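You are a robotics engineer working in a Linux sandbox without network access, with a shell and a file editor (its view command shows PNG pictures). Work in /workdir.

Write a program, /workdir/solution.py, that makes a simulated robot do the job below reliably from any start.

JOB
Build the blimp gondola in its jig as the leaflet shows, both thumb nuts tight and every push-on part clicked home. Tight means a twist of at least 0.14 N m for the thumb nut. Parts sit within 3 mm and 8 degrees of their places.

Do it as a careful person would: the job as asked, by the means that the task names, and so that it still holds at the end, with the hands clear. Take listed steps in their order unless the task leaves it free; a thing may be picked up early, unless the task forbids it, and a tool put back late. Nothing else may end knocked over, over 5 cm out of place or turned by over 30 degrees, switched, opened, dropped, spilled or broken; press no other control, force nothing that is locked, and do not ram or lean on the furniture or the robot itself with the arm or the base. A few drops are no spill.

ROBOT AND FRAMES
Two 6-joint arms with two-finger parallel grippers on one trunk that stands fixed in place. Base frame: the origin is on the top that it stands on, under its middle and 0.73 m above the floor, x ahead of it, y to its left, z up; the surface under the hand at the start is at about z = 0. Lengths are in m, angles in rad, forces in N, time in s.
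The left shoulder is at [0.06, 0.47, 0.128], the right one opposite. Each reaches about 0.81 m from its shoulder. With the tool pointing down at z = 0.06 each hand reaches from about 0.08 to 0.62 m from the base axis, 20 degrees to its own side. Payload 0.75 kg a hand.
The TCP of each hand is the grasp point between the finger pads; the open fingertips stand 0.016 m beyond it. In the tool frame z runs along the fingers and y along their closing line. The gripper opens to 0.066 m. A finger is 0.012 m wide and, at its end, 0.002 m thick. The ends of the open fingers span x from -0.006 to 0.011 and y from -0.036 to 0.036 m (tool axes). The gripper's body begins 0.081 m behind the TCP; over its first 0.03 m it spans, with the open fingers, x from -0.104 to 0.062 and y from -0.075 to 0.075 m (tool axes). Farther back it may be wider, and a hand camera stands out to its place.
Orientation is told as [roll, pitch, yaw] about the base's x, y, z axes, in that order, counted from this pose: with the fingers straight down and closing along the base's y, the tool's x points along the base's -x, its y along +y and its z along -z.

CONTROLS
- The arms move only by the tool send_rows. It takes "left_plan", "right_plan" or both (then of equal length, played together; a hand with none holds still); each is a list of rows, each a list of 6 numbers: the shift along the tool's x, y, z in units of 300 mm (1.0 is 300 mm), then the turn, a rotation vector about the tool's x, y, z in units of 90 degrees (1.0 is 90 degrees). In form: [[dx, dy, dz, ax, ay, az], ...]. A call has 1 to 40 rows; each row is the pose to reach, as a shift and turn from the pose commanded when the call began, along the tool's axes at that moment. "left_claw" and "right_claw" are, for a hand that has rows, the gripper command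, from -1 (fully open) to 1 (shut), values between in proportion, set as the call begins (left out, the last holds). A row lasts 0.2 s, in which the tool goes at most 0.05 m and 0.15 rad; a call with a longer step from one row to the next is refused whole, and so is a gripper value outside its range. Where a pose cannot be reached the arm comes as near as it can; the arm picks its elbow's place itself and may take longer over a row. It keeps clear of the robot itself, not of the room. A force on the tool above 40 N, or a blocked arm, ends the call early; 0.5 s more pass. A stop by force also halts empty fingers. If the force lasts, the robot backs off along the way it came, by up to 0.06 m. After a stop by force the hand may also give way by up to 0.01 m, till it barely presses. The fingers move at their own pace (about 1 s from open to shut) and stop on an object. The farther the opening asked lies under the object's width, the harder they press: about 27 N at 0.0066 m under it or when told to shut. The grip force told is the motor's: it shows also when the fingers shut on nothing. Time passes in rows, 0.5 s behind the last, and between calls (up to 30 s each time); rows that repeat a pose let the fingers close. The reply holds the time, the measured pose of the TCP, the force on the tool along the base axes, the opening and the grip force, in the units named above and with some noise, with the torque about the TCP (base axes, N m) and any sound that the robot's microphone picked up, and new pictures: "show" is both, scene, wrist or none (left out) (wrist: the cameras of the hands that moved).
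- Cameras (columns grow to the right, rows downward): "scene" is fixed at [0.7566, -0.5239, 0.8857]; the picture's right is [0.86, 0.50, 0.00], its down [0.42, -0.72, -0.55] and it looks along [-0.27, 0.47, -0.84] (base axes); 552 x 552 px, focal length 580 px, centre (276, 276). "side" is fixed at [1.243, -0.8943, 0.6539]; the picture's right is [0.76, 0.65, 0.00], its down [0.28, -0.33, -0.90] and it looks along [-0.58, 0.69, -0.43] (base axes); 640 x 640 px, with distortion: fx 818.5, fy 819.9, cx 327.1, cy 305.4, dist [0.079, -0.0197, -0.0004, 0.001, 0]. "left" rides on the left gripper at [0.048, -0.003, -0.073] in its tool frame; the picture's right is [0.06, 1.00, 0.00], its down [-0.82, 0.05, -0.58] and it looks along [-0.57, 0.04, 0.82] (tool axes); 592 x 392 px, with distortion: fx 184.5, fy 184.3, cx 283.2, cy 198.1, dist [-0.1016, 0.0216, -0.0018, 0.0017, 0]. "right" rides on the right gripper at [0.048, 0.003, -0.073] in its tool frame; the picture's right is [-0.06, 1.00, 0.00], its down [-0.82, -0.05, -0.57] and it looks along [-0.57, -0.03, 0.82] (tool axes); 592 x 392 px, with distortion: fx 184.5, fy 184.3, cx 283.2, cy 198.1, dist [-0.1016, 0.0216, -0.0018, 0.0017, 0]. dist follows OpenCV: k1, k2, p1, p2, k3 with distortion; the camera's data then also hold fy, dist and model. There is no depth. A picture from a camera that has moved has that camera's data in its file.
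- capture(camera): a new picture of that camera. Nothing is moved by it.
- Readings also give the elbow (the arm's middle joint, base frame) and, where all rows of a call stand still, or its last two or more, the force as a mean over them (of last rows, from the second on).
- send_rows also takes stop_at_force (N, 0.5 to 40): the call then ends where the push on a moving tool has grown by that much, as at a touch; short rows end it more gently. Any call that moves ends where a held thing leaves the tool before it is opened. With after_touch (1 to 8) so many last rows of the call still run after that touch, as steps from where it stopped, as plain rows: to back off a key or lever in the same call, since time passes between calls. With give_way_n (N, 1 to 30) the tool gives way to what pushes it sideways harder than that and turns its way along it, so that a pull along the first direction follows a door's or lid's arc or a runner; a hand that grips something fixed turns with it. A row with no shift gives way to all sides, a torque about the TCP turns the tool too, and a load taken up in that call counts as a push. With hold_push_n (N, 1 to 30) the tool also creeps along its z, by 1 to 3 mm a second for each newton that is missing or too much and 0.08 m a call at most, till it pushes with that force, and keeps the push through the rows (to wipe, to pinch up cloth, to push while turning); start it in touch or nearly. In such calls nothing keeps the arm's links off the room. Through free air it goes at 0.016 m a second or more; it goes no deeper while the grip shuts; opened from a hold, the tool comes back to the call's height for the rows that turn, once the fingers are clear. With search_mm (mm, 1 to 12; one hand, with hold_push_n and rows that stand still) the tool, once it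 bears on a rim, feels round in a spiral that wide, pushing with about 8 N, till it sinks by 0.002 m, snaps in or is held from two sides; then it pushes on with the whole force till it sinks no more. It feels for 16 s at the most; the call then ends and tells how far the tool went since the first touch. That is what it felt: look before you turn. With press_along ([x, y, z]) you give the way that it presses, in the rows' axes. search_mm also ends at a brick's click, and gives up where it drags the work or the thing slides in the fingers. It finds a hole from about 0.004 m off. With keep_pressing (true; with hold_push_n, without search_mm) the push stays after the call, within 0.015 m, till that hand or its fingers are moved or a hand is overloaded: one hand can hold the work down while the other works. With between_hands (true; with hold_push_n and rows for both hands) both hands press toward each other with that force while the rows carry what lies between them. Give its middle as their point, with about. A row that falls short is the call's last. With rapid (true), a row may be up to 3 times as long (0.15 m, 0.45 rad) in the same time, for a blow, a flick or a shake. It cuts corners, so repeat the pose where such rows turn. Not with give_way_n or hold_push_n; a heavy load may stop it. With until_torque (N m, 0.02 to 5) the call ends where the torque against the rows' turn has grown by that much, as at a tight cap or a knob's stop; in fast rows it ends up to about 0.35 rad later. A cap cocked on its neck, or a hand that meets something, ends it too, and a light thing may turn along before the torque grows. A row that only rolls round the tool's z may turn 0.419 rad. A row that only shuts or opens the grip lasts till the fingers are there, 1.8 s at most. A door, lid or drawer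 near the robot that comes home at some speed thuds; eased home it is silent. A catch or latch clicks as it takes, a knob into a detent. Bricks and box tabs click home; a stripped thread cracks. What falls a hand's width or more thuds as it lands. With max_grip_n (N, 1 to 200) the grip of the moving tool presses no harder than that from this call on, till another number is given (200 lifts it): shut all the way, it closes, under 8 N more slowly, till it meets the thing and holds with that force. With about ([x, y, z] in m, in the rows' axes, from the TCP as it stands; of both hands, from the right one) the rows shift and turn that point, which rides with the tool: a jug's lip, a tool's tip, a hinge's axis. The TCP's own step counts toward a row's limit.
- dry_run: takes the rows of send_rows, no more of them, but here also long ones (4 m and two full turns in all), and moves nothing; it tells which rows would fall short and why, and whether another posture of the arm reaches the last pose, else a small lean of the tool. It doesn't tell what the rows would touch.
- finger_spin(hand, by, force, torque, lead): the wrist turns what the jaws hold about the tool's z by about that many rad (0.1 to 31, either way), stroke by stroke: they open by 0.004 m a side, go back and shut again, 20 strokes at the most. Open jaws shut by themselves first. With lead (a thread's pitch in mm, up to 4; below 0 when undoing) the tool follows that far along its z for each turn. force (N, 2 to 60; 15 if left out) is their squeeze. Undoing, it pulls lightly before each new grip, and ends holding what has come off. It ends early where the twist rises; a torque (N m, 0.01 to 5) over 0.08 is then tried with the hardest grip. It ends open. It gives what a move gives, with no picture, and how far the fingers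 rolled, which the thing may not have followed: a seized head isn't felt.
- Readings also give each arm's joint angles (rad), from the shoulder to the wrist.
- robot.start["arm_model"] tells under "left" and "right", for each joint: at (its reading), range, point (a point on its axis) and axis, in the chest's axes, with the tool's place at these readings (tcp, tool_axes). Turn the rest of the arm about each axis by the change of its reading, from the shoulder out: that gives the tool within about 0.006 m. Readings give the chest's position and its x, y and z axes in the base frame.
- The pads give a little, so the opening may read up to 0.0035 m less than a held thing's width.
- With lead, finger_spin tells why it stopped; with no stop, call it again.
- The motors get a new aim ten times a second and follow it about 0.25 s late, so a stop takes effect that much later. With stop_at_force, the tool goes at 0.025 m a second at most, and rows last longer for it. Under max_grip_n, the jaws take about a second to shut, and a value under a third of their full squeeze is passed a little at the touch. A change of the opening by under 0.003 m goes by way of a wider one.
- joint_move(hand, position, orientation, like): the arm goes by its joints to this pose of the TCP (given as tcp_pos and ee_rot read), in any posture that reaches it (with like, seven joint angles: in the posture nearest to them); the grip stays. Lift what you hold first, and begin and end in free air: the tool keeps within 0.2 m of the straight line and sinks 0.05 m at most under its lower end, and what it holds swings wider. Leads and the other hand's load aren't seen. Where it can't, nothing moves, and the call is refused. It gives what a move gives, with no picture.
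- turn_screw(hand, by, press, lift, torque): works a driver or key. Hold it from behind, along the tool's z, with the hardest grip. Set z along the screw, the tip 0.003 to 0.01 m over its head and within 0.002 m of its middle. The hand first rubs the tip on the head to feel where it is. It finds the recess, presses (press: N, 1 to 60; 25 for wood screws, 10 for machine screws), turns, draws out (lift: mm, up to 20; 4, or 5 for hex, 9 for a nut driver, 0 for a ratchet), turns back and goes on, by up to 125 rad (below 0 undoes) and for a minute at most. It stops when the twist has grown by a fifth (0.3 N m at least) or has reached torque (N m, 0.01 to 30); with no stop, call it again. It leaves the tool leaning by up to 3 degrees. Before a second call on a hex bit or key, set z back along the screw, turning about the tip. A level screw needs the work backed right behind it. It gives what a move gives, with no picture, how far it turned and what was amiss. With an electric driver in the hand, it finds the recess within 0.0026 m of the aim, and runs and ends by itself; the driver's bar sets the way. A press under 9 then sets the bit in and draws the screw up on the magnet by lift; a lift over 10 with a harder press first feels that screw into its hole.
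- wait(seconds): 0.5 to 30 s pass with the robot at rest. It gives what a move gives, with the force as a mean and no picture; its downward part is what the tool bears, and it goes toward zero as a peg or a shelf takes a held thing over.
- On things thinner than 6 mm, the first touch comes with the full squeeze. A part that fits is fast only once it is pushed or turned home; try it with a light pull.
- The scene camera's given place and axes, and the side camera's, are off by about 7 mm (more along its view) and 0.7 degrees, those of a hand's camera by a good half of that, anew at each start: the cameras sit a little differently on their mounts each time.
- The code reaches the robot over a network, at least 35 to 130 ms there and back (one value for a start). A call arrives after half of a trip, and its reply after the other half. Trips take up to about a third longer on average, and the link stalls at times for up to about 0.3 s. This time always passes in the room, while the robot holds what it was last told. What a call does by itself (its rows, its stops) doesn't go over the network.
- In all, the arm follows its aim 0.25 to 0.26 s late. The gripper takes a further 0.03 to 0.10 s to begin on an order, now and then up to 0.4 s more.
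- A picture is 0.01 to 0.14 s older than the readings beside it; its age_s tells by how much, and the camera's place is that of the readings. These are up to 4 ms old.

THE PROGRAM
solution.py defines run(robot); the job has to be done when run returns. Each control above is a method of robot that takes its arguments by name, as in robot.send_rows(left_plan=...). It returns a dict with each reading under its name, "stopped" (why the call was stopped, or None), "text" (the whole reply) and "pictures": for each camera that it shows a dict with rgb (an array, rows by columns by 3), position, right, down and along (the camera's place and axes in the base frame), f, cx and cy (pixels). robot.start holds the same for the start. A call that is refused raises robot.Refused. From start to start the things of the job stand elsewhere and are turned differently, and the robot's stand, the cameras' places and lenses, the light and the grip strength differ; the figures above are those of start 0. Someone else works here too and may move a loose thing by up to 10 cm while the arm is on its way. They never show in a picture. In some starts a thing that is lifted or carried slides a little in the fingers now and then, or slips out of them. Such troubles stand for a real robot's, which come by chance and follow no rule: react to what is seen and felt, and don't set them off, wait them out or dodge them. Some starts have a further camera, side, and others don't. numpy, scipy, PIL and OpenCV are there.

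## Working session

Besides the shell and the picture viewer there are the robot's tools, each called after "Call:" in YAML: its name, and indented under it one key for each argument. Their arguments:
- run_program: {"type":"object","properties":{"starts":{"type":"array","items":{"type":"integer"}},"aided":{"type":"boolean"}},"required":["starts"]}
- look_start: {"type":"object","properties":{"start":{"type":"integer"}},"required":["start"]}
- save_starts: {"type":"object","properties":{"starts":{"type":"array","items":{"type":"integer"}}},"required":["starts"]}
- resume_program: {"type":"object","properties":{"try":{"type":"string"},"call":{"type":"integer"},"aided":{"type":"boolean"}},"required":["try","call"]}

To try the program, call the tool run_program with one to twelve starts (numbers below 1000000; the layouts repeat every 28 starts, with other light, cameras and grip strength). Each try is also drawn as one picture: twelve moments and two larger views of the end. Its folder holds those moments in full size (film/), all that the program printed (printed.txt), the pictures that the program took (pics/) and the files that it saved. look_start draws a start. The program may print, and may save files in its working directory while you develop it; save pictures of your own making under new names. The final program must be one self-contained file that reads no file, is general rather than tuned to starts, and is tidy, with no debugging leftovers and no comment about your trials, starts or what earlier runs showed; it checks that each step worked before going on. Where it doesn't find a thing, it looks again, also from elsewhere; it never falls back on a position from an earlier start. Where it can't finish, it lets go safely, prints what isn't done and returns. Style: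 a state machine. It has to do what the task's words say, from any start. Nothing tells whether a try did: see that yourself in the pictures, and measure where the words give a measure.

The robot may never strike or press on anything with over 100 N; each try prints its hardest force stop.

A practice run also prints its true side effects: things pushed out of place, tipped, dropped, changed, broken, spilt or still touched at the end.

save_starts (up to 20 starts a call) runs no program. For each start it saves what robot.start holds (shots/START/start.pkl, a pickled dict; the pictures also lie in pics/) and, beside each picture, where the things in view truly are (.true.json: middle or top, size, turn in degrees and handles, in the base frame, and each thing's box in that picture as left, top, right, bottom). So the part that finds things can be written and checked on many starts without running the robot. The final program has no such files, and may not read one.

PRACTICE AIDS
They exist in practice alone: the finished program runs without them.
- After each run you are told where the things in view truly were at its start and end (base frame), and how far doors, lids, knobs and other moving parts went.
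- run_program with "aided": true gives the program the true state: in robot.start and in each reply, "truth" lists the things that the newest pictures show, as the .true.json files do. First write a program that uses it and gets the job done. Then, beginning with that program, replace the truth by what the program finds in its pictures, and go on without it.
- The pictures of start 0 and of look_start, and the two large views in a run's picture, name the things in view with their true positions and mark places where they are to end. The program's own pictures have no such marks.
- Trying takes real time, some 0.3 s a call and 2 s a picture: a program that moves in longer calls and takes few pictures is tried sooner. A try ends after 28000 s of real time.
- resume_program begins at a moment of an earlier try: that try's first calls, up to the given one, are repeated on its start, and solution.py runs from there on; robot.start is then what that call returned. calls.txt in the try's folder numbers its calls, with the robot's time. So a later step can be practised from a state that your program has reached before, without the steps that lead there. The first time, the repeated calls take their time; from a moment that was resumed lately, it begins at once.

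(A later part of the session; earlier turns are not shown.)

```bash
cd /workdir; ls; wc -l dev/src/*; df -h . | tail -1
```

```text
dev
pics
runs
shots
solution.py
src
start0
/dev/vda        252G  6.0G   76G   8% /wc: 'dev/src/*': No such file or directory
```

```bash
cd /workdir/dev; cat src/m_job.py
```

```text
cat: src/m_job.py: No such file or directory
```

```bash
cd /workdir; wc -l src/*; cat src/m_job.py
```

```text
    12 src/_head.py
    83 src/a_geometry.py
    89 src/b_solids.py
    81 src/c_shapes.py
   164 src/d_vision.py
    68 src/e_kinematics.py
   204 src/f_finding.py
   282 src/g_world.py
    84 src/h_space.py
   151 src/i_planning.py
   184 src/j_arm.py
    94 src/k_stock.py
   458 src/m_job.py
  1954 total
LOOKOUTS = [(0.44, 0.22, 0.18, -0.9, 0.0), (0.50, 0.16, 0.14, -0.1, 0.3), (0.44, 0.12, 0.15, -1.7, 0.0),
            (0.38, 0.34, 0.15, -1.3, -0.25), (0.36, 0.40, 0.16, 0.0, -0.15), (0.54, 0.38, 0.14, 0.6, 0.15)]

# A part's place on its base and the depth to which it goes in or on, in mm.
Step = collections.namedtuple("Step", "name kind base place depth finish")
STEPS = [
    Step("hull", "hull", "jig", (0, 0, 8), 10, "lay"),
    Step("battery", "battery", "hull", (-24, 0, 20), 10, "lay"),
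    Step("port slug", "slug", "hull", (66, 13, 16), 14, "lay"),
    Step("starboard slug", "slug", "hull", (66, -13, 16), 14, "lay"),
    Step("rear spacer", "spacer", "hull", (-66, 0, 30), 27, "lay"),
    Step("front spacer", "spacer", "hull", (18, 0, 30), 27, "lay"),
    Step("boom", "boom", "hull", (40, 0, 22), 8, "push"),
    Step("board", "board", "hull", (-24, 0, 46), 11, "lay"),
    Step("rear nut", "nut", "hull", (-66, 0, 48), 9, "screw"),
    Step("front nut", "nut", "hull", (18, 0, 48), 9, "screw"),
    Step("fin", "fin", "hull", (-99.4, 0, 24), 12, "push"),
    Step("camera", "camera", "hull", (94, 0, 18), 8, "push"),
    Step("gyro", "gyro", "board", (-14, 0, 2), 8, "push"),
    Step("radio", "radio", "board", (14, 0, 2), 8, "push"),
    Step("green pod", "green pod", "boom", (0, -100, 12), 10, "push"),
    Step("red pod", "red pod", "boom", (0, 100, 12), 10, "push"),
    Step("starboard duct", "duct", "green pod", (0, 0, 14), 17, "lay"),
    Step("port duct", "duct", "red pod", (0, 0, 14), 17, "lay"),
    Step("black propeller", "black propeller", "green pod", (0, 0, 31.5), 9.5, "push"),
    Step("orange propeller", "orange propeller", "red pod", (0, 0, 31.5), 9.5, "push"),
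]
# The pushes in N before and after feeling for the hole once more.
PUSHES = {"lay": ([8], [8]), "push": ([7, 11, 15], [15, 19, 23, 27])}
ASIDES = np.array([(0, 0), (0, 0), (0.8, 0), (-0.4, 0.7), (-0.4, -0.7)])
TIGHT, NEAR_SEAT = 0.14, 0.002
MOST_SETBACKS = 10
IN_HAND = np.diag([0.012, 0.025, 0.012, 0.001, 0.0003, 0.001]) ** 2
SLID = np.diag([0.02, 0.08, 0.02, 0.003, 0.0003, 0.003]) ** 2
IN_JIG = np.diag([0.001, 0.001, 0.005, 0.0005, 0.0005, 0.0001]) ** 2
JOGGED = np.diag([0.02, 0.02, 0.015, 0.002, 0.002, 0.002]) ** 2


class Job:
    """The state machine: each state is a method that returns the next one."""

    def __init__(self, robot):
        self.robot, self.world = robot, World(robot.start)
        self.arms = {hand: Arm(robot, self.world, hand) for hand in HANDS}
        self.mat, self.clutter = np.zeros(MAP_SIZE, bool), np.zeros(MAP_SIZE, np.int16)
        self.steps, self.fitted, self.accessible, self.shunned, self.clues = list(STEPS), {}, set(), [], []
        self.thing = self.move = self.arm = None
        self.attempts = self.setbacks = 0

    # What is known of the table

    def kit(self):
        parted = any(thing.kind == "stand" for thing in self.world.things)
        return ["jig"] + [step.kind for step in STEPS if step.kind != "fin"] + (["stand", "fin"] if parted else ["fin in stand"])

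    def loose(self, kind):
        return [thing for thing in self.world.things if thing.kind == kind and thing not in self.fitted.values()]

    def gondola(self):
        return [thing for name, thing in self.fitted.items() if name != "jig"]

    def goal(self, index=0):
        """The place of the part for one of the steps ahead."""
        places = {name: thing.pose for name, thing in self.fitted.items()}
        for step in self.steps[:index + 1]:
            places[step.name] = places[step.base] @ frame(None, np.array(step.place) * MM)
        return places[self.steps[index].name]

    def space(self, without=None, ahead=0):
        """The table without one thing, and with the parts of so many steps ahead in their places."""
        bodies = [(thing.shape, thing.pose) for thing in self.world.things if thing.hand is None and thing is not without]
        bodies += [(SHAPES[step.kind], self.goal(index)) for index, step in enumerate(self.steps[:ahead])]
        return Space(bodies, self.world.leaflet, self.clutter, max([0] + [self.world.where(thing)[1, 3] for thing in self.world.things]))

    def register(self):
        """Books newly found things."""
        for thing in list(self.world.things):
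            if thing.kind == "fin in stand":
                thing.kind, thing.shape = "stand", SHAPES["stand"]
                self.world.put_on(Thing("fin"), raised(thing.pose, 0.018), flat_doubt(0.001, 0.02), thing)
            if thing.kind == "jig":
                self.fitted["jig"] = thing

    def look(self, reply):
        """Takes in the working hand's picture and tells how well it shows the part."""
        thing, hand = self.thing, self.arm.hand
        astray = flat_doubt(0.004, 0.15 * (period(thing.kind) > 0)) + JOGGED * (thing.pose[2, 3] > 0.004)
        suspects = [([thing], SLID if thing.hand else astray), (self.gondola(), JOGGED)]
        return fit_of([thing], self.world.observe(hand, View(reply["pictures"][hand]), suspects)).score

    def shoot(self, space, hand, joints):
        """Takes a picture with a hand's camera from these joint angles."""
        self.take_turn(hand)
        reply = self.arm.travel(space, joints, FULL_OPENING, show="wrist")
        self.world.observe(hand, View(reply["pictures"][hand]))
        return Shot(hand, reply["pictures"][hand], reply)

    def shoot_scene(self):
        self.take_turn(None)
        return Shot("scene", self.robot.capture(camera="scene")["pictures"]["scene"], self.world.reading)

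    def feel_free(self):
        """After a touch, the part may sit otherwise in the fingers and the gondola otherwise in the jig."""
        self.world.loosen([self.thing], IN_HAND)
        self.world.loosen(self.gondola(), IN_JIG)

    def take_turn(self, hand):
        """Parks every arm but this one."""
        for arm in self.arms.values():
            if arm.hand != hand and np.abs(arm.joints() - PARKED).max() > 0.1:
                self.arm = arm
                arm.travel(self.space(), PARKED)
        self.arm = self.arms.get(hand, self.arm)

    def target(self):
        """Where the held part is to go, turned as the plan has it."""
        if not self.move.final:
            return self.move.target
        goal, spacing = self.goal(), period(self.thing.kind)
        yaw = yaw_of(inverse(goal) @ self.move.target)
        return goal @ flat(0, 0, np.round(yaw / spacing) * spacing if spacing else yaw)

    def over_target(self, height, aside=(0, 0)):
        """The tool's pose when the part is so many mm above and beside its target."""
        return shifted(self.target(), np.r_[aside, height] * MM) @ inverse(self.thing.pose)

    def offset(self):
        """How far the part is from its target, in mm along the base axes."""
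        return (self.world.where(self.thing) - self.target())[:3, 3] / MM

    # The states

    def survey(self):
        """Looks the whole table over, which also shows the errors of arms and cameras."""
        world, view = self.world, View(self.robot.start["pictures"]["scene"])
        world.leaflet = find_leaflet(view, view.told)[1]
        shots = [self.shoot_scene()]
        view = View(shots[0].picture)
        for _, kind, pose in discover(view, view.told, missing(world, self.kit()), world.bodies("scene")):
            world.spot(Thing(kind), pose, "scene", view)
        world.observe("scene", view)
        space = self.space()
        for (hand, side), (x, y, z, heading, lean) in itertools.product(zip(HANDS, (1, -1)), LOOKOUTS):
            goal = solve(hand, aimed((x, side * y, z), side * heading, lean))
            if space.room_for(world.link_balls(hand, goal[None]), forward(hand, goal)[None], *hand_points(FULL_OPENING))[0] == 3:
                shots.append(self.shoot(space, hand, goal))
        world.leaflet = find_leaflet(view, world.camera("scene", view))[1]
        take_stock(world, shots, self.kit(), list(world.things))
        self.mat, self.clutter = chart(world, shots)
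        self.register()
        trace("missing", missing(world, self.kit()))
        return self.search if missing(world, self.kit()) else self.choose

    def search(self):
        """Looks for what is missing: where it was last, where something lies unexplained, then anywhere."""
        world, space = self.world, self.space()
        unexplained = RANDOM.permutation(np.argwhere(self.clutter[110:1230, 220:760]))[:2, ::-1] * MM + MAP_ORIGIN + [0.22, 0.11]
        anywhere = RANDOM.permutation(list(itertools.product((0.36, 0.62), (-0.32, -0.05, 0.2, 0.45)))) + RANDOM.normal(0, 0.02, (8, 2))
        for count, spot in enumerate([*self.clues, *unexplained, *anywhere]):
            lookouts = [plan_lookout(world, space, spot, turn) for turn in RANDOM.normal([-0.8, 0, 0.8], 0.15)]
            shots = [self.shoot(space, hand, joints) for hand, joints in lookouts if joints is not None]
            known = len(world.things)
            take_stock(world, shots + ([self.shoot_scene()] if count == 1 else []), self.kit(), least=0.5)
            for thing in world.things[known:]:
                cv2.circle(self.clutter, map_cells(thing.pose[:3, 3]).tolist(), round(thing.shape.radius / MM) + 15, 0, -1)
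            self.register()
            trace("searched", spot, len(shots), missing(world, self.kit()))
            if not missing(world, self.kit()):
                break
        else:
            self.setbacks += 3
        self.clues = []
        return self.choose

    def choose(self):
        """Plans the next move: the part for the next step, unless another must first be got out of the way."""
        if not self.steps or self.setbacks > MOST_SETBACKS:
            return self.finish
        step = self.steps[0]
        if "jig" not in self.fitted:
            raise Setback("the jig wasn't found")
        if step.name in self.fitted:
            return self.screw
        plans, parts = self.plans_to_make_way(), self.loose(step.kind)
        started = [thing for thing in parts if np.linalg.norm((thing.pose - self.goal())[:3, 3]) < 0.02]
        for thing in [] if plans else started or parts:
            space = self.space(thing)
            plans.append((*plan_move(self.world, space, space, thing, self.goal(), self.mat, self.shunned), thing))
        cost, move, thing = min(plans, key=lambda plan: plan[0], default=(np.inf, None, None))
        if np.isinf(cost):
            raise Setback(f"no {step.kind} was found within reach")
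        trace("=== plan", step.name, thing.kind, round(cost, 1), move.hand, move.grasp.hold[:4], round(np.degrees(move.grasp.lean)), move.source[:2, 3] * 1e3, move.target[:2, 3] * 1e3, move.final)
        self.thing, self.move, self.attempts, thing.pose = thing, move, 0, move.source
        return self.approach

    def plans_to_make_way(self):
        """Plans that move a part from where the growing gondola would shut it in."""
        jig, plans = self.fitted["jig"], []
        for kind, index in {step.kind: index for index, step in enumerate(self.steps)}.items():
            for thing in self.loose(kind) if index else ():
                if thing not in self.accessible and jig.shape.gap((inverse(jig.pose) @ thing.pose)[:3, 3]) < 0.12:
                    now, later, grasps = self.space(thing), self.space(thing, index), grasps_of(kind)
                    own = np.tile([grasp.cost for grasp in grasps], len(HANDS))
                    costs = [(Options(self.world, space, kind, grasps, [thing.pose]).costs + own).min() for space in (now, later)]
                    if costs[1] > costs[0] + 2.4:
                        plans.append((*plan_move(self.world, now, later, thing, self.goal(index), self.mat, self.shunned), thing))
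                    elif np.isfinite(costs[1]):
                        self.accessible.add(thing)
        return [plan for plan in plans if np.isfinite(plan[0])]

    def approach(self):
        """Brings the open hand over the part and makes sure that it is there."""
        thing, grasp = self.thing, self.move.grasp
        self.take_turn(self.move.hand)
        self.world.loosen([thing], flat_doubt(0.001, 0.02 * (period(thing.kind) > 0)))
        hover = self.world.joints_for(self.arm.hand, raised(thing.pose @ grasp.tool, HOVER))
        seen = self.look(self.arm.travel(self.space(), hover, grasp.opening, show="wrist"))
        if seen > 0.1:
            close = np.clip(thing.shape.high[2] - grasp.hold.z * MM + 0.003, 0.008, 0.025)
            seen = self.look(self.arm.glide(raised(thing.pose @ grasp.tool, close), show="wrist"))
        if seen <= 0.1:
            raise Setback(f"the {thing.kind} isn't where it was")
        return self.grip

    def grip(self):
        """Takes hold of the part and lifts it."""
        arm, thing, grasp = self.arm, self.thing, self.move.grasp
        tool = thing.pose @ grasp.tool
        arm.glide(raised(tool, 0.003))
        for _ in range(3):
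            if arm.miss(tool)[1] > 0.008:
                raise Setback(f"the fingers didn't come down beside the {thing.kind}")
            arm.glide(tool)
            trace("grip miss", np.array(arm.miss(tool)) * 1e3)
            if max(arm.miss(tool)) < 0.0013:
                break
        slip = twist_between(np.eye(4), inverse(tool) @ arm.tool()) * [0, 1, 0, 1, 0, 1]
        arm.set_fingers(0.0)
        if not arm.holds(grasp.width):
            raise Setback(f"the fingers closed to {arm.width():.4f} m on the {thing.kind}")
        self.world.put(thing, inverse(grasp.tool @ nudged(np.eye(4), slip)), IN_HAND, arm.hand)
        before = thing.pose  # dev
        self.look(arm.glide(raised(arm.tool(), HOVER), show="wrist"))
        trace("in hand change", twist_between(before, thing.pose) * [57, 57, 57, 1e3, 1e3, 1e3])
        return self.carry

    def carry(self):
        """Brings the part over its target."""
        depth = self.steps[0].depth if self.move.final else 0
        hover = self.world.joints_for(self.arm.hand, self.over_target(depth + 22))
        reply = self.arm.travel(self.space(), hover, show="wrist")
        if not self.arm.holds(self.move.grasp.width):
            raise Setback(f"the {self.thing.kind} has left the fingers")
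        self.world.loosen([self.thing], IN_HAND / 4)
        self.look(reply)
        trace("hover", self.offset())
        return self.insert if self.move.final else self.set_down

    def set_down(self):
        """Puts the part down for a new grasp."""
        arm, thing = self.arm, self.thing
        arm.glide(self.over_target(4))
        arm.glide(self.over_target(-2), free=False)
        arm.relax()
        trace("on mat", self.offset())
        pose = self.world.where(thing)
        arm.open_from(self.move.grasp.width, self.move.grasp.opening)
        self.world.put(thing, flat(*pose[:2, 3], yaw_of(pose), self.target()[2, 3]), flat_doubt(0.002, 0.03 * (period(thing.kind) > 0)))
        self.look(arm.glide(raised(arm.tool(), HOVER + 0.005), show="wrist"))
        return self.choose

    def insert(self):
        """Lines the part up over its place and gets it started there."""
        arm, step = self.arm, self.steps[0]
        if self.attempts == len(ASIDES):
            raise Setback(f"the {step.name} didn't go in")
        aside, self.attempts, arm.heard = ASIDES[self.attempts], self.attempts + 1, ""
        self.look(arm.glide(self.over_target(step.depth + 6), show="wrist"))
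        trace("near", self.offset())
        for _ in range(3):
            arm.glide(self.over_target(step.depth + 2.5, aside))
            trace("nearer", self.offset())
            if np.linalg.norm(self.offset()[:2] - aside) < 0.8:
                break
        arm.glide(self.over_target(step.depth - 4.5, aside), step=0.003, free=False)
        trace("entering", self.offset())
        for coax in (arm.press, arm.search):
            if self.offset()[2] > step.depth - 2.5:
                coax(6)
                trace(coax.__name__, self.offset())
                if not arm.anchored:
                    self.feel_free()
                    self.look(arm.relax(show="wrist"))
                    trace("seen", self.offset())
        if self.offset()[2] > step.depth - 2.5:
            return self.insert
        return self.release if step.finish == "screw" else self.seat

    def seat(self):
        """Pushes the part home, and no harder than it takes."""
        arm, step = self.arm, self.steps[0]

        def home():
            return "snap" in arm.heard if step.finish == "push" else self.offset()[2] < 1.5

        def push(forces):
            for force in forces:
                if not home() and self.offset()[2] > -3 and np.hypot(*self.offset()[:2]) < 4:
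                    arm.press(force)
                    trace("pressed", force, self.offset())

        arm.glide(self.over_target(-1), step=0.004, free=False)
        trace("down", self.offset())
        if step.finish == "lay":
            arm.press(5)
        push(PUSHES[step.finish][0])
        on_rim = not home() and self.offset()[2] > max(2.5, step.depth - 7) and not arm.search(6)
        trace("on rim", on_rim, self.offset())
        push(() if on_rim else PUSHES[step.finish][1])
        self.feel_free()
        self.look(arm.relax(show="wrist"))
        trace("seen", self.offset())
        return self.release if home() or step.finish == "lay" and self.offset()[2] < 2.5 else self.insert

    def release(self):
        """Lets go of the part in the gondola and makes sure that it stays there."""
        arm, step, thing, grasp = self.arm, self.steps[0], self.thing, self.move.grasp
        height = self.offset()[2] * (step.finish == "screw")
        arm.relax()
        arm.open_from(grasp.width, grasp.release)
        doubt = np.diag([0.004, 0.004, 0.01 * (period(thing.kind) > 0), 0.0005, 0.0005, 0.0007]) ** 2
        self.world.put_on(thing, raised(self.target(), height * MM), doubt, self.fitted[step.base])
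        seen = self.look(arm.glide(raised(arm.tool(), HOVER + 0.005), show="wrist"))
        trace("released", self.offset(), seen)
        if step.finish != "push" and np.linalg.norm(self.offset() - height * UP) > 2.8:
            raise Setback(f"the {step.name} didn't stay in its place")
        self.fitted[step.name] = thing
        return self.screw if step.finish == "screw" else self.next_step

    def screw(self):
        """Runs the nut down stroke by stroke, turning the hand about the stud, till several grips have felt it tight."""
        nut = self.thing
        cost, hand, grasp, yaws = plan_strokes(self.world, self.space(nut), self.goal())
        trace("=== strokes", round(cost, 1), hand, grasp.hold.z, round(np.degrees(grasp.lean)), np.degrees(yaws[[0, -1]]))
        if np.isinf(cost):
            raise Setback("no hand can turn the nut")
        self.take_turn(hand)
        arm, twists, turns, heights, tight = self.arm, collections.defaultdict(list), [0.0], [], 0

        def height():
            return (nut.pose - self.goal())[2, 3]

        def stroke(lower=0.0):
            return [raised(self.goal(), height() - lower) @ flat(0, 0, yaw) @ grasp.tool for yaw in yaws]

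        def turn_to(end):
            """One piece of a stroke: the twist beyond the arm's own friction, and how far the hand was dragged aside."""
            before = arm.tool() - stroke()[end - 2]
            reply = arm.sweep(stroke(0.001)[end - 1:end + 1])
            lever = (arm.tool() - self.goal())[:3, 3]
            twists[end].append((reply[hand + "_torque"] + np.cross(lever, reply[hand + "_wrist_force"]))[2])
            self.truth = [(t["yaw"], t["centre"][2]) for t in reply.get("truth", []) if "nut" in t["name"]]  # dev
            return twists[end][-1] - np.median(twists[end][:5]), np.linalg.norm((arm.tool() - stroke()[end] - before)[:2, 3])

        arm.travel(self.space(), self.world.joints_for(hand, raised(stroke()[0], 0.025)), grasp.opening)
        while tight < 3:
            if turns[-1] > 12:
                raise Setback("the nut doesn't get tight")
            self.world.loosen([nut], np.diag([0, 0, 0, 0, 0, 0.0007]) ** 2)
            if len(turns) % 2:
                self.world.loosen(self.gondola(), IN_JIG)
                self.look(arm.glide(stroke()[0], show="wrist"))
            heights.append(height())
            if height() < NEAR_SEAT and np.interp(turns[-1] - 2, turns, heights, left=1.0) - height() < 0.0005:
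                trace("nut has stopped sinking")
                break
            arm.set_fingers(0.0)
            if not arm.holds(grasp.width):
                raise Setback(f"the fingers closed to {arm.width():.4f} m on the nut")
            felt = []  # dev
            for end in range(2, len(yaws), 2):
                twist, dragged = turn_to(end)
                felt.append(f"{twist:.2f}/{dragged * 1e3:.1f}")  # dev
                if height() < NEAR_SEAT and (twist >= TIGHT or dragged > 0.0025):
                    tight += twist >= TIGHT
                    break
            turns.append(turns[-1] + (yaws[0] - yaws[end]) / (2 * np.pi))
            trace("stroke", len(heights), "height", round(height() * 1e3, 2), "turns", round(turns[-1], 2), *felt, "tight", tight, self.truth)
            arm.set_fingers(grasp.opening)
            arm.sweep(stroke()[end::-1], rapid=True)
        self.look(arm.glide(raised(arm.tool(), HOVER), show="wrist"))
        trace("screwed", height() * 1e3)
        return self.next_step

    def next_step(self):
        self.steps.pop(0)
        self.shunned, self.setbacks, self.thing, self.move = [], 0, None, None
        return self.choose

    def recover(self):
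        """Gets the hand clear. A part that it still holds goes back to where it lay; one that has gone is looked for."""
        arm, thing, move, world = self.arm, self.thing, self.move, self.world
        if thing is not None and thing.hand and arm.holds(move.grasp.width):
            arm.glide(raised(arm.tool(), 0.03))
            self.shunned.append(move)
            self.move = move._replace(target=move.source, final=False)
            return self.carry
        lost = thing is not None and thing.hand is not None
        if lost:
            self.clues = [arm.tool()[:2, 3], move.source[:2, 3]]
            world.forget(thing)
        if arm.tool()[2, 3] < 0.14:
            arm.set_fingers(move.grasp.opening if move else FULL_OPENING)
            reply = arm.glide(raised(arm.tool(), 0.03), show="wrist")
            if thing in world.things and self.look(reply) < 0.2:
                self.clues = [thing.pose[:2, 3]] * 2
                for gone in [thing] + self.loose("stand") * (thing.kind == "fin"):
                    world.forget(gone)
            elif thing in world.things:
                self.shunned.append(move)
        if thing not in world.things:
            self.fitted = {name: other for name, other in self.fitted.items() if other is not thing}
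            self.thing = self.move = None
        if not self.mat.any():
            return self.survey
        return self.search if missing(world, self.kit()) else self.choose

    def let_go(self):
        """Opens the hand as low as it gets, when nothing else has helped."""
        with contextlib.suppress(Setback):
            if self.arm.load():
                self.arm.glide(raised(self.arm.tool(), -self.world.where(self.thing)[2, 3]), free=False, stop_at_force=12)
        self.arm.set_fingers(FULL_OPENING)
        self.arm.glide(raised(self.arm.tool(), HOVER))
        return self.finish

    def finish(self):
        self.take_turn(None)

    def advance(self, state):
        """Runs one state and returns the next."""
        try:
            return state()
        except (Setback, self.robot.Refused) as setback:
            print(f"Setback: {setback}.")
            trace("SETBACK", setback)
            self.setbacks += 1
            if state in (self.let_go, self.finish):
                return None
            return self.recover if self.setbacks <= MOST_SETBACKS + 2 else self.let_go


def run(robot):
    job = Job(robot)
    state = job.survey
    while state is not None:
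        state = job.advance(state)
    print("Not done: " + ", ".join(step.name for step in job.steps) if job.steps else "The gondola is built.")
```

```bash
cd /workdir; cat src/i_planning.py src/h_space.py
```

```text
TIP_CORNERS = np.array([(-0.003, 0, 0.016), (0.008, 0, 0.016)])
LEANS = np.radians([-36, -29, -22, -15, -8, 0, 8, 15, 22, 29, 36, 43, 50, 56, 62])
FULL_OPENING = 0.066
HOVER = 0.04
REGRASP_COST = 3.0

# Where the pads take a part, in mm and degrees; a hold that doesn't fit is good only for moving it on the table.
Hold = collections.namedtuple("Hold", "x y z heading width cost fits", defaults=(0.0, True))
HOLDS = {
    "hull": [Hold(x, 0, 10, 0, 56, abs(x + 3) / 15) for x in (-33, -18, -3, 12, 27)]
            + [Hold(18, 0, 38, a, 5, 2.5) for a in range(0, 180, 20)],
    "battery": [Hold(x, 0, 13, 0, 34, abs(x) / 10) for x in (-22, -12, 0, 12, 22)] + [Hold(0, 0, 8, 90, 62, 4, False)],
    "slug": [Hold(0, 0, 20, 0, 14)],
    "spacer": [Hold(0, 0, 6, 0, 14), Hold(0, 0, 9, 0, 14, 0.5), Hold(-2, 0, 9, 0, 14, 2, False)],
    "boom": [Hold(0, s * y, 3, 90, 12, y / 40, y > 40) for s in SIDES for y in (5, 20, 48, 70)]
            + [Hold(0, s * 100, 14, a, 8, 2 + abs(a) / 15, False) for s in SIDES for a in (-30, -15, 0, 15, 30)],
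    "board": [Hold(x, 0, 2, 0, 50, abs(x) / 10) for x in (-15, 0, 15)] + [Hold(0, 0, 4, 90, 32, 2)],
    "nut": [Hold(0, 0, 3, 0, 22), Hold(0, 0, 5, 0, 22, 0.2), Hold(-3, 0, 6, 0, 22, 2, False)],
    "fin": [Hold(-3, 0, 6, 0, 6), Hold(-6, 0, 16, 0, 6, 1), Hold(-10, 0, 26, 0, 6, 2.5)],
    "camera": [Hold(0, 0, 10, 0, 24), Hold(2, 0, 16, 0, 24, 0.5), Hold(6, 0, 16, 0, 24, 1.2), Hold(6, 0, 19, 0, 24, 2.5),
               Hold(3, 0, 15, 90, 26, 2), Hold(3, 0, 18, 90, 26, 3)],
    "gyro": [Hold(0, 0, 10, 0, 26), Hold(0, 0, 10, 90, 16, 0.5)],
    "green pod": [Hold(0, 0, 4, 0, 24), Hold(0, 0, 17, 0, 18, 1)],
    "duct": [Hold(0, 0, 10, 0, 58), Hold(0, 0, 16, 0, 58, 0.7)],
    "black propeller": [Hold(0, 0, 9, a, 14, abs(a - 90) / 90) for a in range(0, 180, 15)],
}
HOLDS.update({"radio": HOLDS["gyro"], "red pod": HOLDS["green pod"], "orange propeller": HOLDS["black propeller"]})
Move = collections.namedtuple("Move", "hand grasp source target final")


class Grasp:
    """A pose of the tool in a part's axes, leaning about the closing line, with its lowest tip at the hold's height."""

    def __init__(self, hold, flipped, lean):
        rotation = aimed(np.zeros(3), np.radians(hold.heading) + flipped * np.pi, lean)[:3, :3]
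        position = np.array([hold.x, hold.y, hold.z]) * MM
        position -= np.r_[(rotation @ PAD)[:2], (TIP_CORNERS @ rotation[2]).min()]
        self.tool, self.hold, self.lean, self.width = frame(rotation, position), hold, lean, hold.width * MM
        self.opening, self.release = min(self.width + 0.013, FULL_OPENING), self.width + 0.008
        self.cost = hold.cost + (lean / 0.55) ** 2 + 0.5 * (lean < 0)


def grasps_of(kind):
    """All grasps in which a part stays clear of the gripper's body."""
    def clear(grasp):
        x, _, z = apply(inverse(grasp.tool), SHAPES[kind].points).T
        return ((z > np.where(np.abs(x) < 0.027, -0.055, -0.067)) | (x > 0.068)).all()

    flips = (0, 1) if period(kind) > np.pi else (0,)
    return list(filter(clear, (Grasp(hold, flipped, lean) for hold in HOLDS[kind] for flipped in flips for lean in LEANS)))


def equivalents(spacing):
    """The turns about the vertical that leave a part as good as it was."""
    return np.array([flat(0, 0, yaw) for yaw in np.arange(0, 2 * np.pi - 0.01, spacing or np.pi / 12)])


def tool_costs(world, space, hand, tools, opening):
    """How awkward each of many tool poses is; infinite where the arm can't hold it or come down to it."""
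    poses = tools.reshape(-1, 4, 4)
    joints, higher = world.joints_for(hand, poses), world.joints_for(hand, frame(None, UP * HOVER) @ poses)
    costs = np.full(len(joints), np.inf)
    rows = np.flatnonzero(within_limits(joints) & within_limits(higher) & (np.abs(joints - higher).max(1) < 0.6))
    for some in np.array_split(rows, 1 + len(rows) // 1000) if len(rows) else ():
        q = joints[some]
        room = space.room_for(world.link_balls(hand, q), poses[some], *hand_points(opening))
        strain = (np.maximum(0.8 - q[:, 2], 0) / 0.3) ** 2 + (np.maximum(0.6 - q[:, 4], 0) / 0.3) ** 2
        costs[some] = np.array([np.inf, 2.5, 0.6, 0.0])[room] + strain + 0.3 * q[:, 3] ** 2 + 0.02 * q[:, 5] ** 2
    return costs.reshape(tools.shape[:-2])


class Options:
    """What each hand and grasp costs on a part at each of some poses, turned as suits that grasp best."""

    def __init__(self, world, space, kind, grasps, poses, final=False):
        self.turned = np.asarray(poses)[:, None] @ equivalents(period(kind))
        costs = np.array([tool_costs(world, space, hand, self.turned @ grasp.tool, grasp.release if final else grasp.opening)
                          for hand in HANDS for grasp in grasps])
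        self.costs, self.turns = costs.min(-1).T, costs.argmin(-1).T

    def pose(self, place, choice):
        return self.turned[place, self.turns[place, choice]]


def resting_places(space, thing, mat):
    """Poses on the free mat at which a part can be put down, in random order, and a cost for the tight ones."""
    free = cv2.distanceTransform(np.uint8((space.heights == 0) & mat), cv2.DIST_L2, 3) * MM
    outline = thing.shape.points[::1 + len(thing.shape.points) // 150]
    spots = np.array(list(itertools.product(np.arange(0.24, 0.65, 0.02), np.arange(-0.4, 0.45, 0.02), [0])))
    places = []
    for yaw in np.arange(0, max(period(thing.kind), 1e-3), np.pi / 12):
        cells = map_cells(spots[:, None] + outline @ rot_z(yaw).T)
        gaps = free[cells[..., 1], cells[..., 0]].min(1)
        places += [(x, y, yaw, max(0.025 - gap, 0) * 100) for (x, y, _), gap in zip(spots, gaps) if gap > 0.01]
    return RANDOM.permutation(places)


def plan_move(world, now, later, thing, goal, mat, shunned):
    """The cost of bringing a part to its goal, by way of the table if need be, and the first move of that plan.

    The part is fetched in the space of now and fitted in the space of later; where they differ, it must rest in between.
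    """
    grasps = grasps_of(thing.kind)
    choices = list(itertools.product(HANDS, grasps))
    own = np.array([grasp.cost + 3 * sum(hand == move.hand and np.abs(grasp.tool - move.grasp.tool).max() < 0.15 for move in shunned)
                    for hand, grasp in choices])
    first, last = Options(world, now, thing.kind, grasps, [thing.pose]), Options(world, later, thing.kind, grasps, [goal], True)
    fetching, fitting = first.costs[0] + own, np.where([grasp.hold.fits for _, grasp in choices], last.costs[0], np.inf)
    if now is not later:
        fitting = np.minimum(fitting, 2 * REGRASP_COST)

    def plan(cost, end, place):
        k = (fetching + (fitting if end is last else end.costs[place])).argmin()
        return cost, Move(*choices[k], first.pose(0, k), end.pose(place, k), end is last)

    best = plan((fetching + fitting).min() if now is later else np.inf, last, 0)
    if best[0] < REGRASP_COST + 1.5 or thing.kind == "fin" or np.isinf(fetching.min() + fitting.min()):
        return best
    places, count = resting_places(later, thing, mat), 200000 // len(grasps) // len(equivalents(period(thing.kind)))
    for batch in np.array_split(places, 1 + len(places) // count) if len(places) else ():
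        between = Options(world, later, thing.kind, grasps, [flat(x, y, yaw) for x, y, yaw, _ in batch])
        costs, toll = between.costs, REGRASP_COST + batch[:, 3]
        there, onward = (costs + fetching).min(1) + toll, (costs + fitting + own).min(1)
        via = (costs + own + (onward + toll)[:, None]).min(0)
        totals = there + np.minimum(onward, (costs + via).min(1))
        best = min(best, plan(totals.min(), between, totals.argmin()), key=lambda option: option[0])
        if np.isfinite(best[0]):
            break
    return best


def plan_strokes(world, space, nut):
    """The hand, the grasp and the turns about the stud with which a nut is best screwed down."""
    yaws, plans = np.radians(np.arange(360, -360, -12)), []
    turned = nut @ np.array([flat(0, 0, yaw) for yaw in yaws])
    for hand, grasp in itertools.product(HANDS, grasps_of("nut")):
        costs = tool_costs(world, space, hand, turned @ grasp.tool, grasp.opening)
        for count in (19, 15, 13, 11, 9, 7, 5, 3):
            worst = np.lib.stride_tricks.sliding_window_view(costs, count).max(1)
            plans.append((worst.min() + grasp.cost + 22 / count, hand, grasp, yaws[worst.argmin():][:count]))
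    return min(plans, key=lambda plan: plan[0])


def plan_lookout(world, space, spot, turn):
    """The nearer hand, and joint angles at which its camera looks at a spot on the table from one side; None if none."""
    hand = min(HANDS, key=lambda side: np.linalg.norm(spot - SHOULDERS[side][:2]))
    heading = np.arctan2(*(spot - SHOULDERS[hand][:2])[::-1]) + turn
    tools = np.array([aimed(np.r_[spot - back * rot_z(heading)[:2, 0], height], heading, lean) for height in (0.11, 0.15)
                      for back, lean in ((0.05, 0.0), (0.04, -0.2), (0.08, 0.3), (0.12, 0.5), (0.17, 0.6))])
    costs = tool_costs(world, space, hand, tools, FULL_OPENING) + 0.1 * np.arange(len(tools))
    return hand, world.joints_for(hand, tools[costs.argmin()]) if costs.min() < 2.5 else None
MAP_ORIGIN, MAP_SIZE = np.array([-0.02, -0.62]), (1280, 880)
MARGINS = (1.5, 4, 7, 11, 16)
LINK_GAPS = (0.006, 0.014, 0.024)
# Balls that fill the links: 0 for the upper arm or 1 for the forearm, then x, y, z and radius.
LINK_BALLS = np.array([(link, x, side * y, z, radius) for side in SIDES for link, x, y, z, radius in
                       [(0, 0, 10, z, 15) for z in range(100, 281, 20)] + [(0, x, 20, 300, 22) for x in (0, 25, 50)]
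                       + [(1, 0, np.interp(z, (50, 120), (28, 12)), z, np.interp(z, (50, 120), (22, 15))) for z in range(0, 200, 20)]
                       + [(1, 0, 15, z, 25) for z in range(210, 301, 22)]]) * [1, MM, MM, MM, MM]
HEADROOM = np.array([0.001, 0.003, 0.006])


def hand_points(opening):
    """Points on the hand in the tool's axes, and for each a grade of how much room it needs."""
    rows = []
    for z, back, front, inner, outer in ((16, -3, 8, 0, 2), (9, -5, 10, 0.6, 4), (1, -8, 12, 1.2, 8), (-8, -11, 15, 2, 12),
                                         (-18, -15, 19, 3, 17), (-30, -22, 26, 4, 23), (-44, -29, 30, 5, 27)):
        rows += [(x, side * (opening / MM / 2 + y), z, int(z < 0)) for side in SIDES for y in (inner, outer)
                 for x in np.linspace(back, front, 3 if z > 0 else 4)]
    rows += [(x, y, z, 2) for x, z in ((-22, -60), (0, -60), (22, -60)) for y in range(-80, 81, 16)]
    rows += [(x, y, z, 2) for x, z in ((40, -72), (62, -72), (62, -95)) for y in (-10, 0, 10)]
    rows += [(x, y, z, 2) for x, z in ((-50, -85), (-80, -82), (-107, -88), (-112, -130)) for y in (-24, -8, 8, 24)]
    rows += [(x, y, z, 2) for x in (-35, 35) for y in (-45, 0, 45) for z in (-100, -140, -190)]
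    rows = np.array(rows)
    return rows[:, :3] * MM, rows[:, 3].astype(int)


def arm_points(hand, joints):
    """The middles of the balls that fill upper arm and forearm, for many postures at once."""
    link, x, y, z, _ = LINK_BALLS.T
    swing, upper = joints[:, :1], joints[:, 1:2]
    angle = upper + link * joints[:, 2:3]
    out = np.cos(angle) * x + np.sin(angle) * z + link * (np.cos(upper) * UPPER_ARM[0] + np.sin(upper) * UPPER_ARM[2])
    up = np.cos(angle) * z - np.sin(angle) * x + link * (np.cos(upper) * UPPER_ARM[2] - np.sin(upper) * UPPER_ARM[0])
    return SHOULDERS[hand] + np.dstack([np.cos(swing) * out - np.sin(swing) * y, np.sin(swing) * out + np.cos(swing) * y, up])


def map_cells(points):
    return np.round((points[..., :2] - MAP_ORIGIN) / MM).astype(np.int32)


class Space:
    """The height in mm of everything on the table, widened by several margins."""

    def __init__(self, bodies, leaflet, clutter, widest=0.0):
        heights, self.to_sheet = clutter.copy(), inverse(leaflet @ frame(rot_y(-0.452)))
        for back in range(0, 260, 4):
            corners = [(-x * MM, y, 0) for x in (back - 4, back + 4) for y in (-0.217, 0.217)]
            self.draw(heights, apply(leaflet, corners), min(2.07 * back + 8, 280, 620 - 2.3 * back))
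        self.wall = np.clip(widest + 0.075, 0.615, 0.655)
        for near, far, top in ((self.wall, 1.0, 900), (-0.51, -1.0, 260)):
            self.draw(heights, np.array(list(itertools.product((0.2, 1.0), (near, far)))), top)
        for shape, pose in bodies:
            for solid in shape.solids:
                corners = apply(pose, solid.corners)
                self.draw(heights, corners, corners[:, 2].max() / MM, [apply(pose, cut.corners) for cut in solid.cuts])
        self.heights, layers, done = heights, [], 0
        for margin in MARGINS:
            heights = grown(heights, int(margin) - done)
            layers.append(heights)
            done = int(margin)
        self.layers = np.array(layers)

    @staticmethod
    def draw(heights, corners, top, cuts=()):
        cells = np.clip(map_cells(corners), 0, np.array(MAP_SIZE[::-1]) - 1)
        x, y, width, height = cv2.boundingRect(cells)
        patch = np.zeros((height, width), np.int16)
        cv2.fillConvexPoly(patch, cv2.convexHull(cells - [x, y]).astype(np.int32), round(top))
        for cut in cuts:
            cv2.fillConvexPoly(patch, cv2.convexHull(map_cells(cut) - [x, y]).astype(np.int32), round(cut[:, 2].min() / MM))
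        np.maximum(heights[y:y + height, x:x + width], patch, out=heights[y:y + height, x:x + width])

    def room(self, points, grades):
        """For each set of points 0 if it touches something, up to 3 if it has room to spare."""
        cells = np.clip(map_cells(points), 0, np.array(MAP_SIZE[::-1]) - 1)
        lowest = (points[..., 2] - HEADROOM[grades]) / MM
        return sum((lowest > self.layers[grades + spare, cells[..., 1], cells[..., 0]]).all(-1) for spare in range(3))

    def room_for(self, balls, tools, points, grades):
        """The same for an arm in many postures, with these points riding on its tool."""
        arm = apply(self.to_sheet, balls)
        gaps = np.minimum(np.linalg.norm(arm - np.clip(arm, [0, -0.212, 0], [0, 0.212, 0.302]), axis=2), self.wall - balls[..., 1])
        riding = np.einsum("nij,pj->npi", tools[:, :3, :3], points) + tools[:, None, :3, 3]
        return np.minimum(self.room(riding, grades), np.digitize((gaps - LINK_BALLS[:, 4]).min(1), LINK_GAPS))
```

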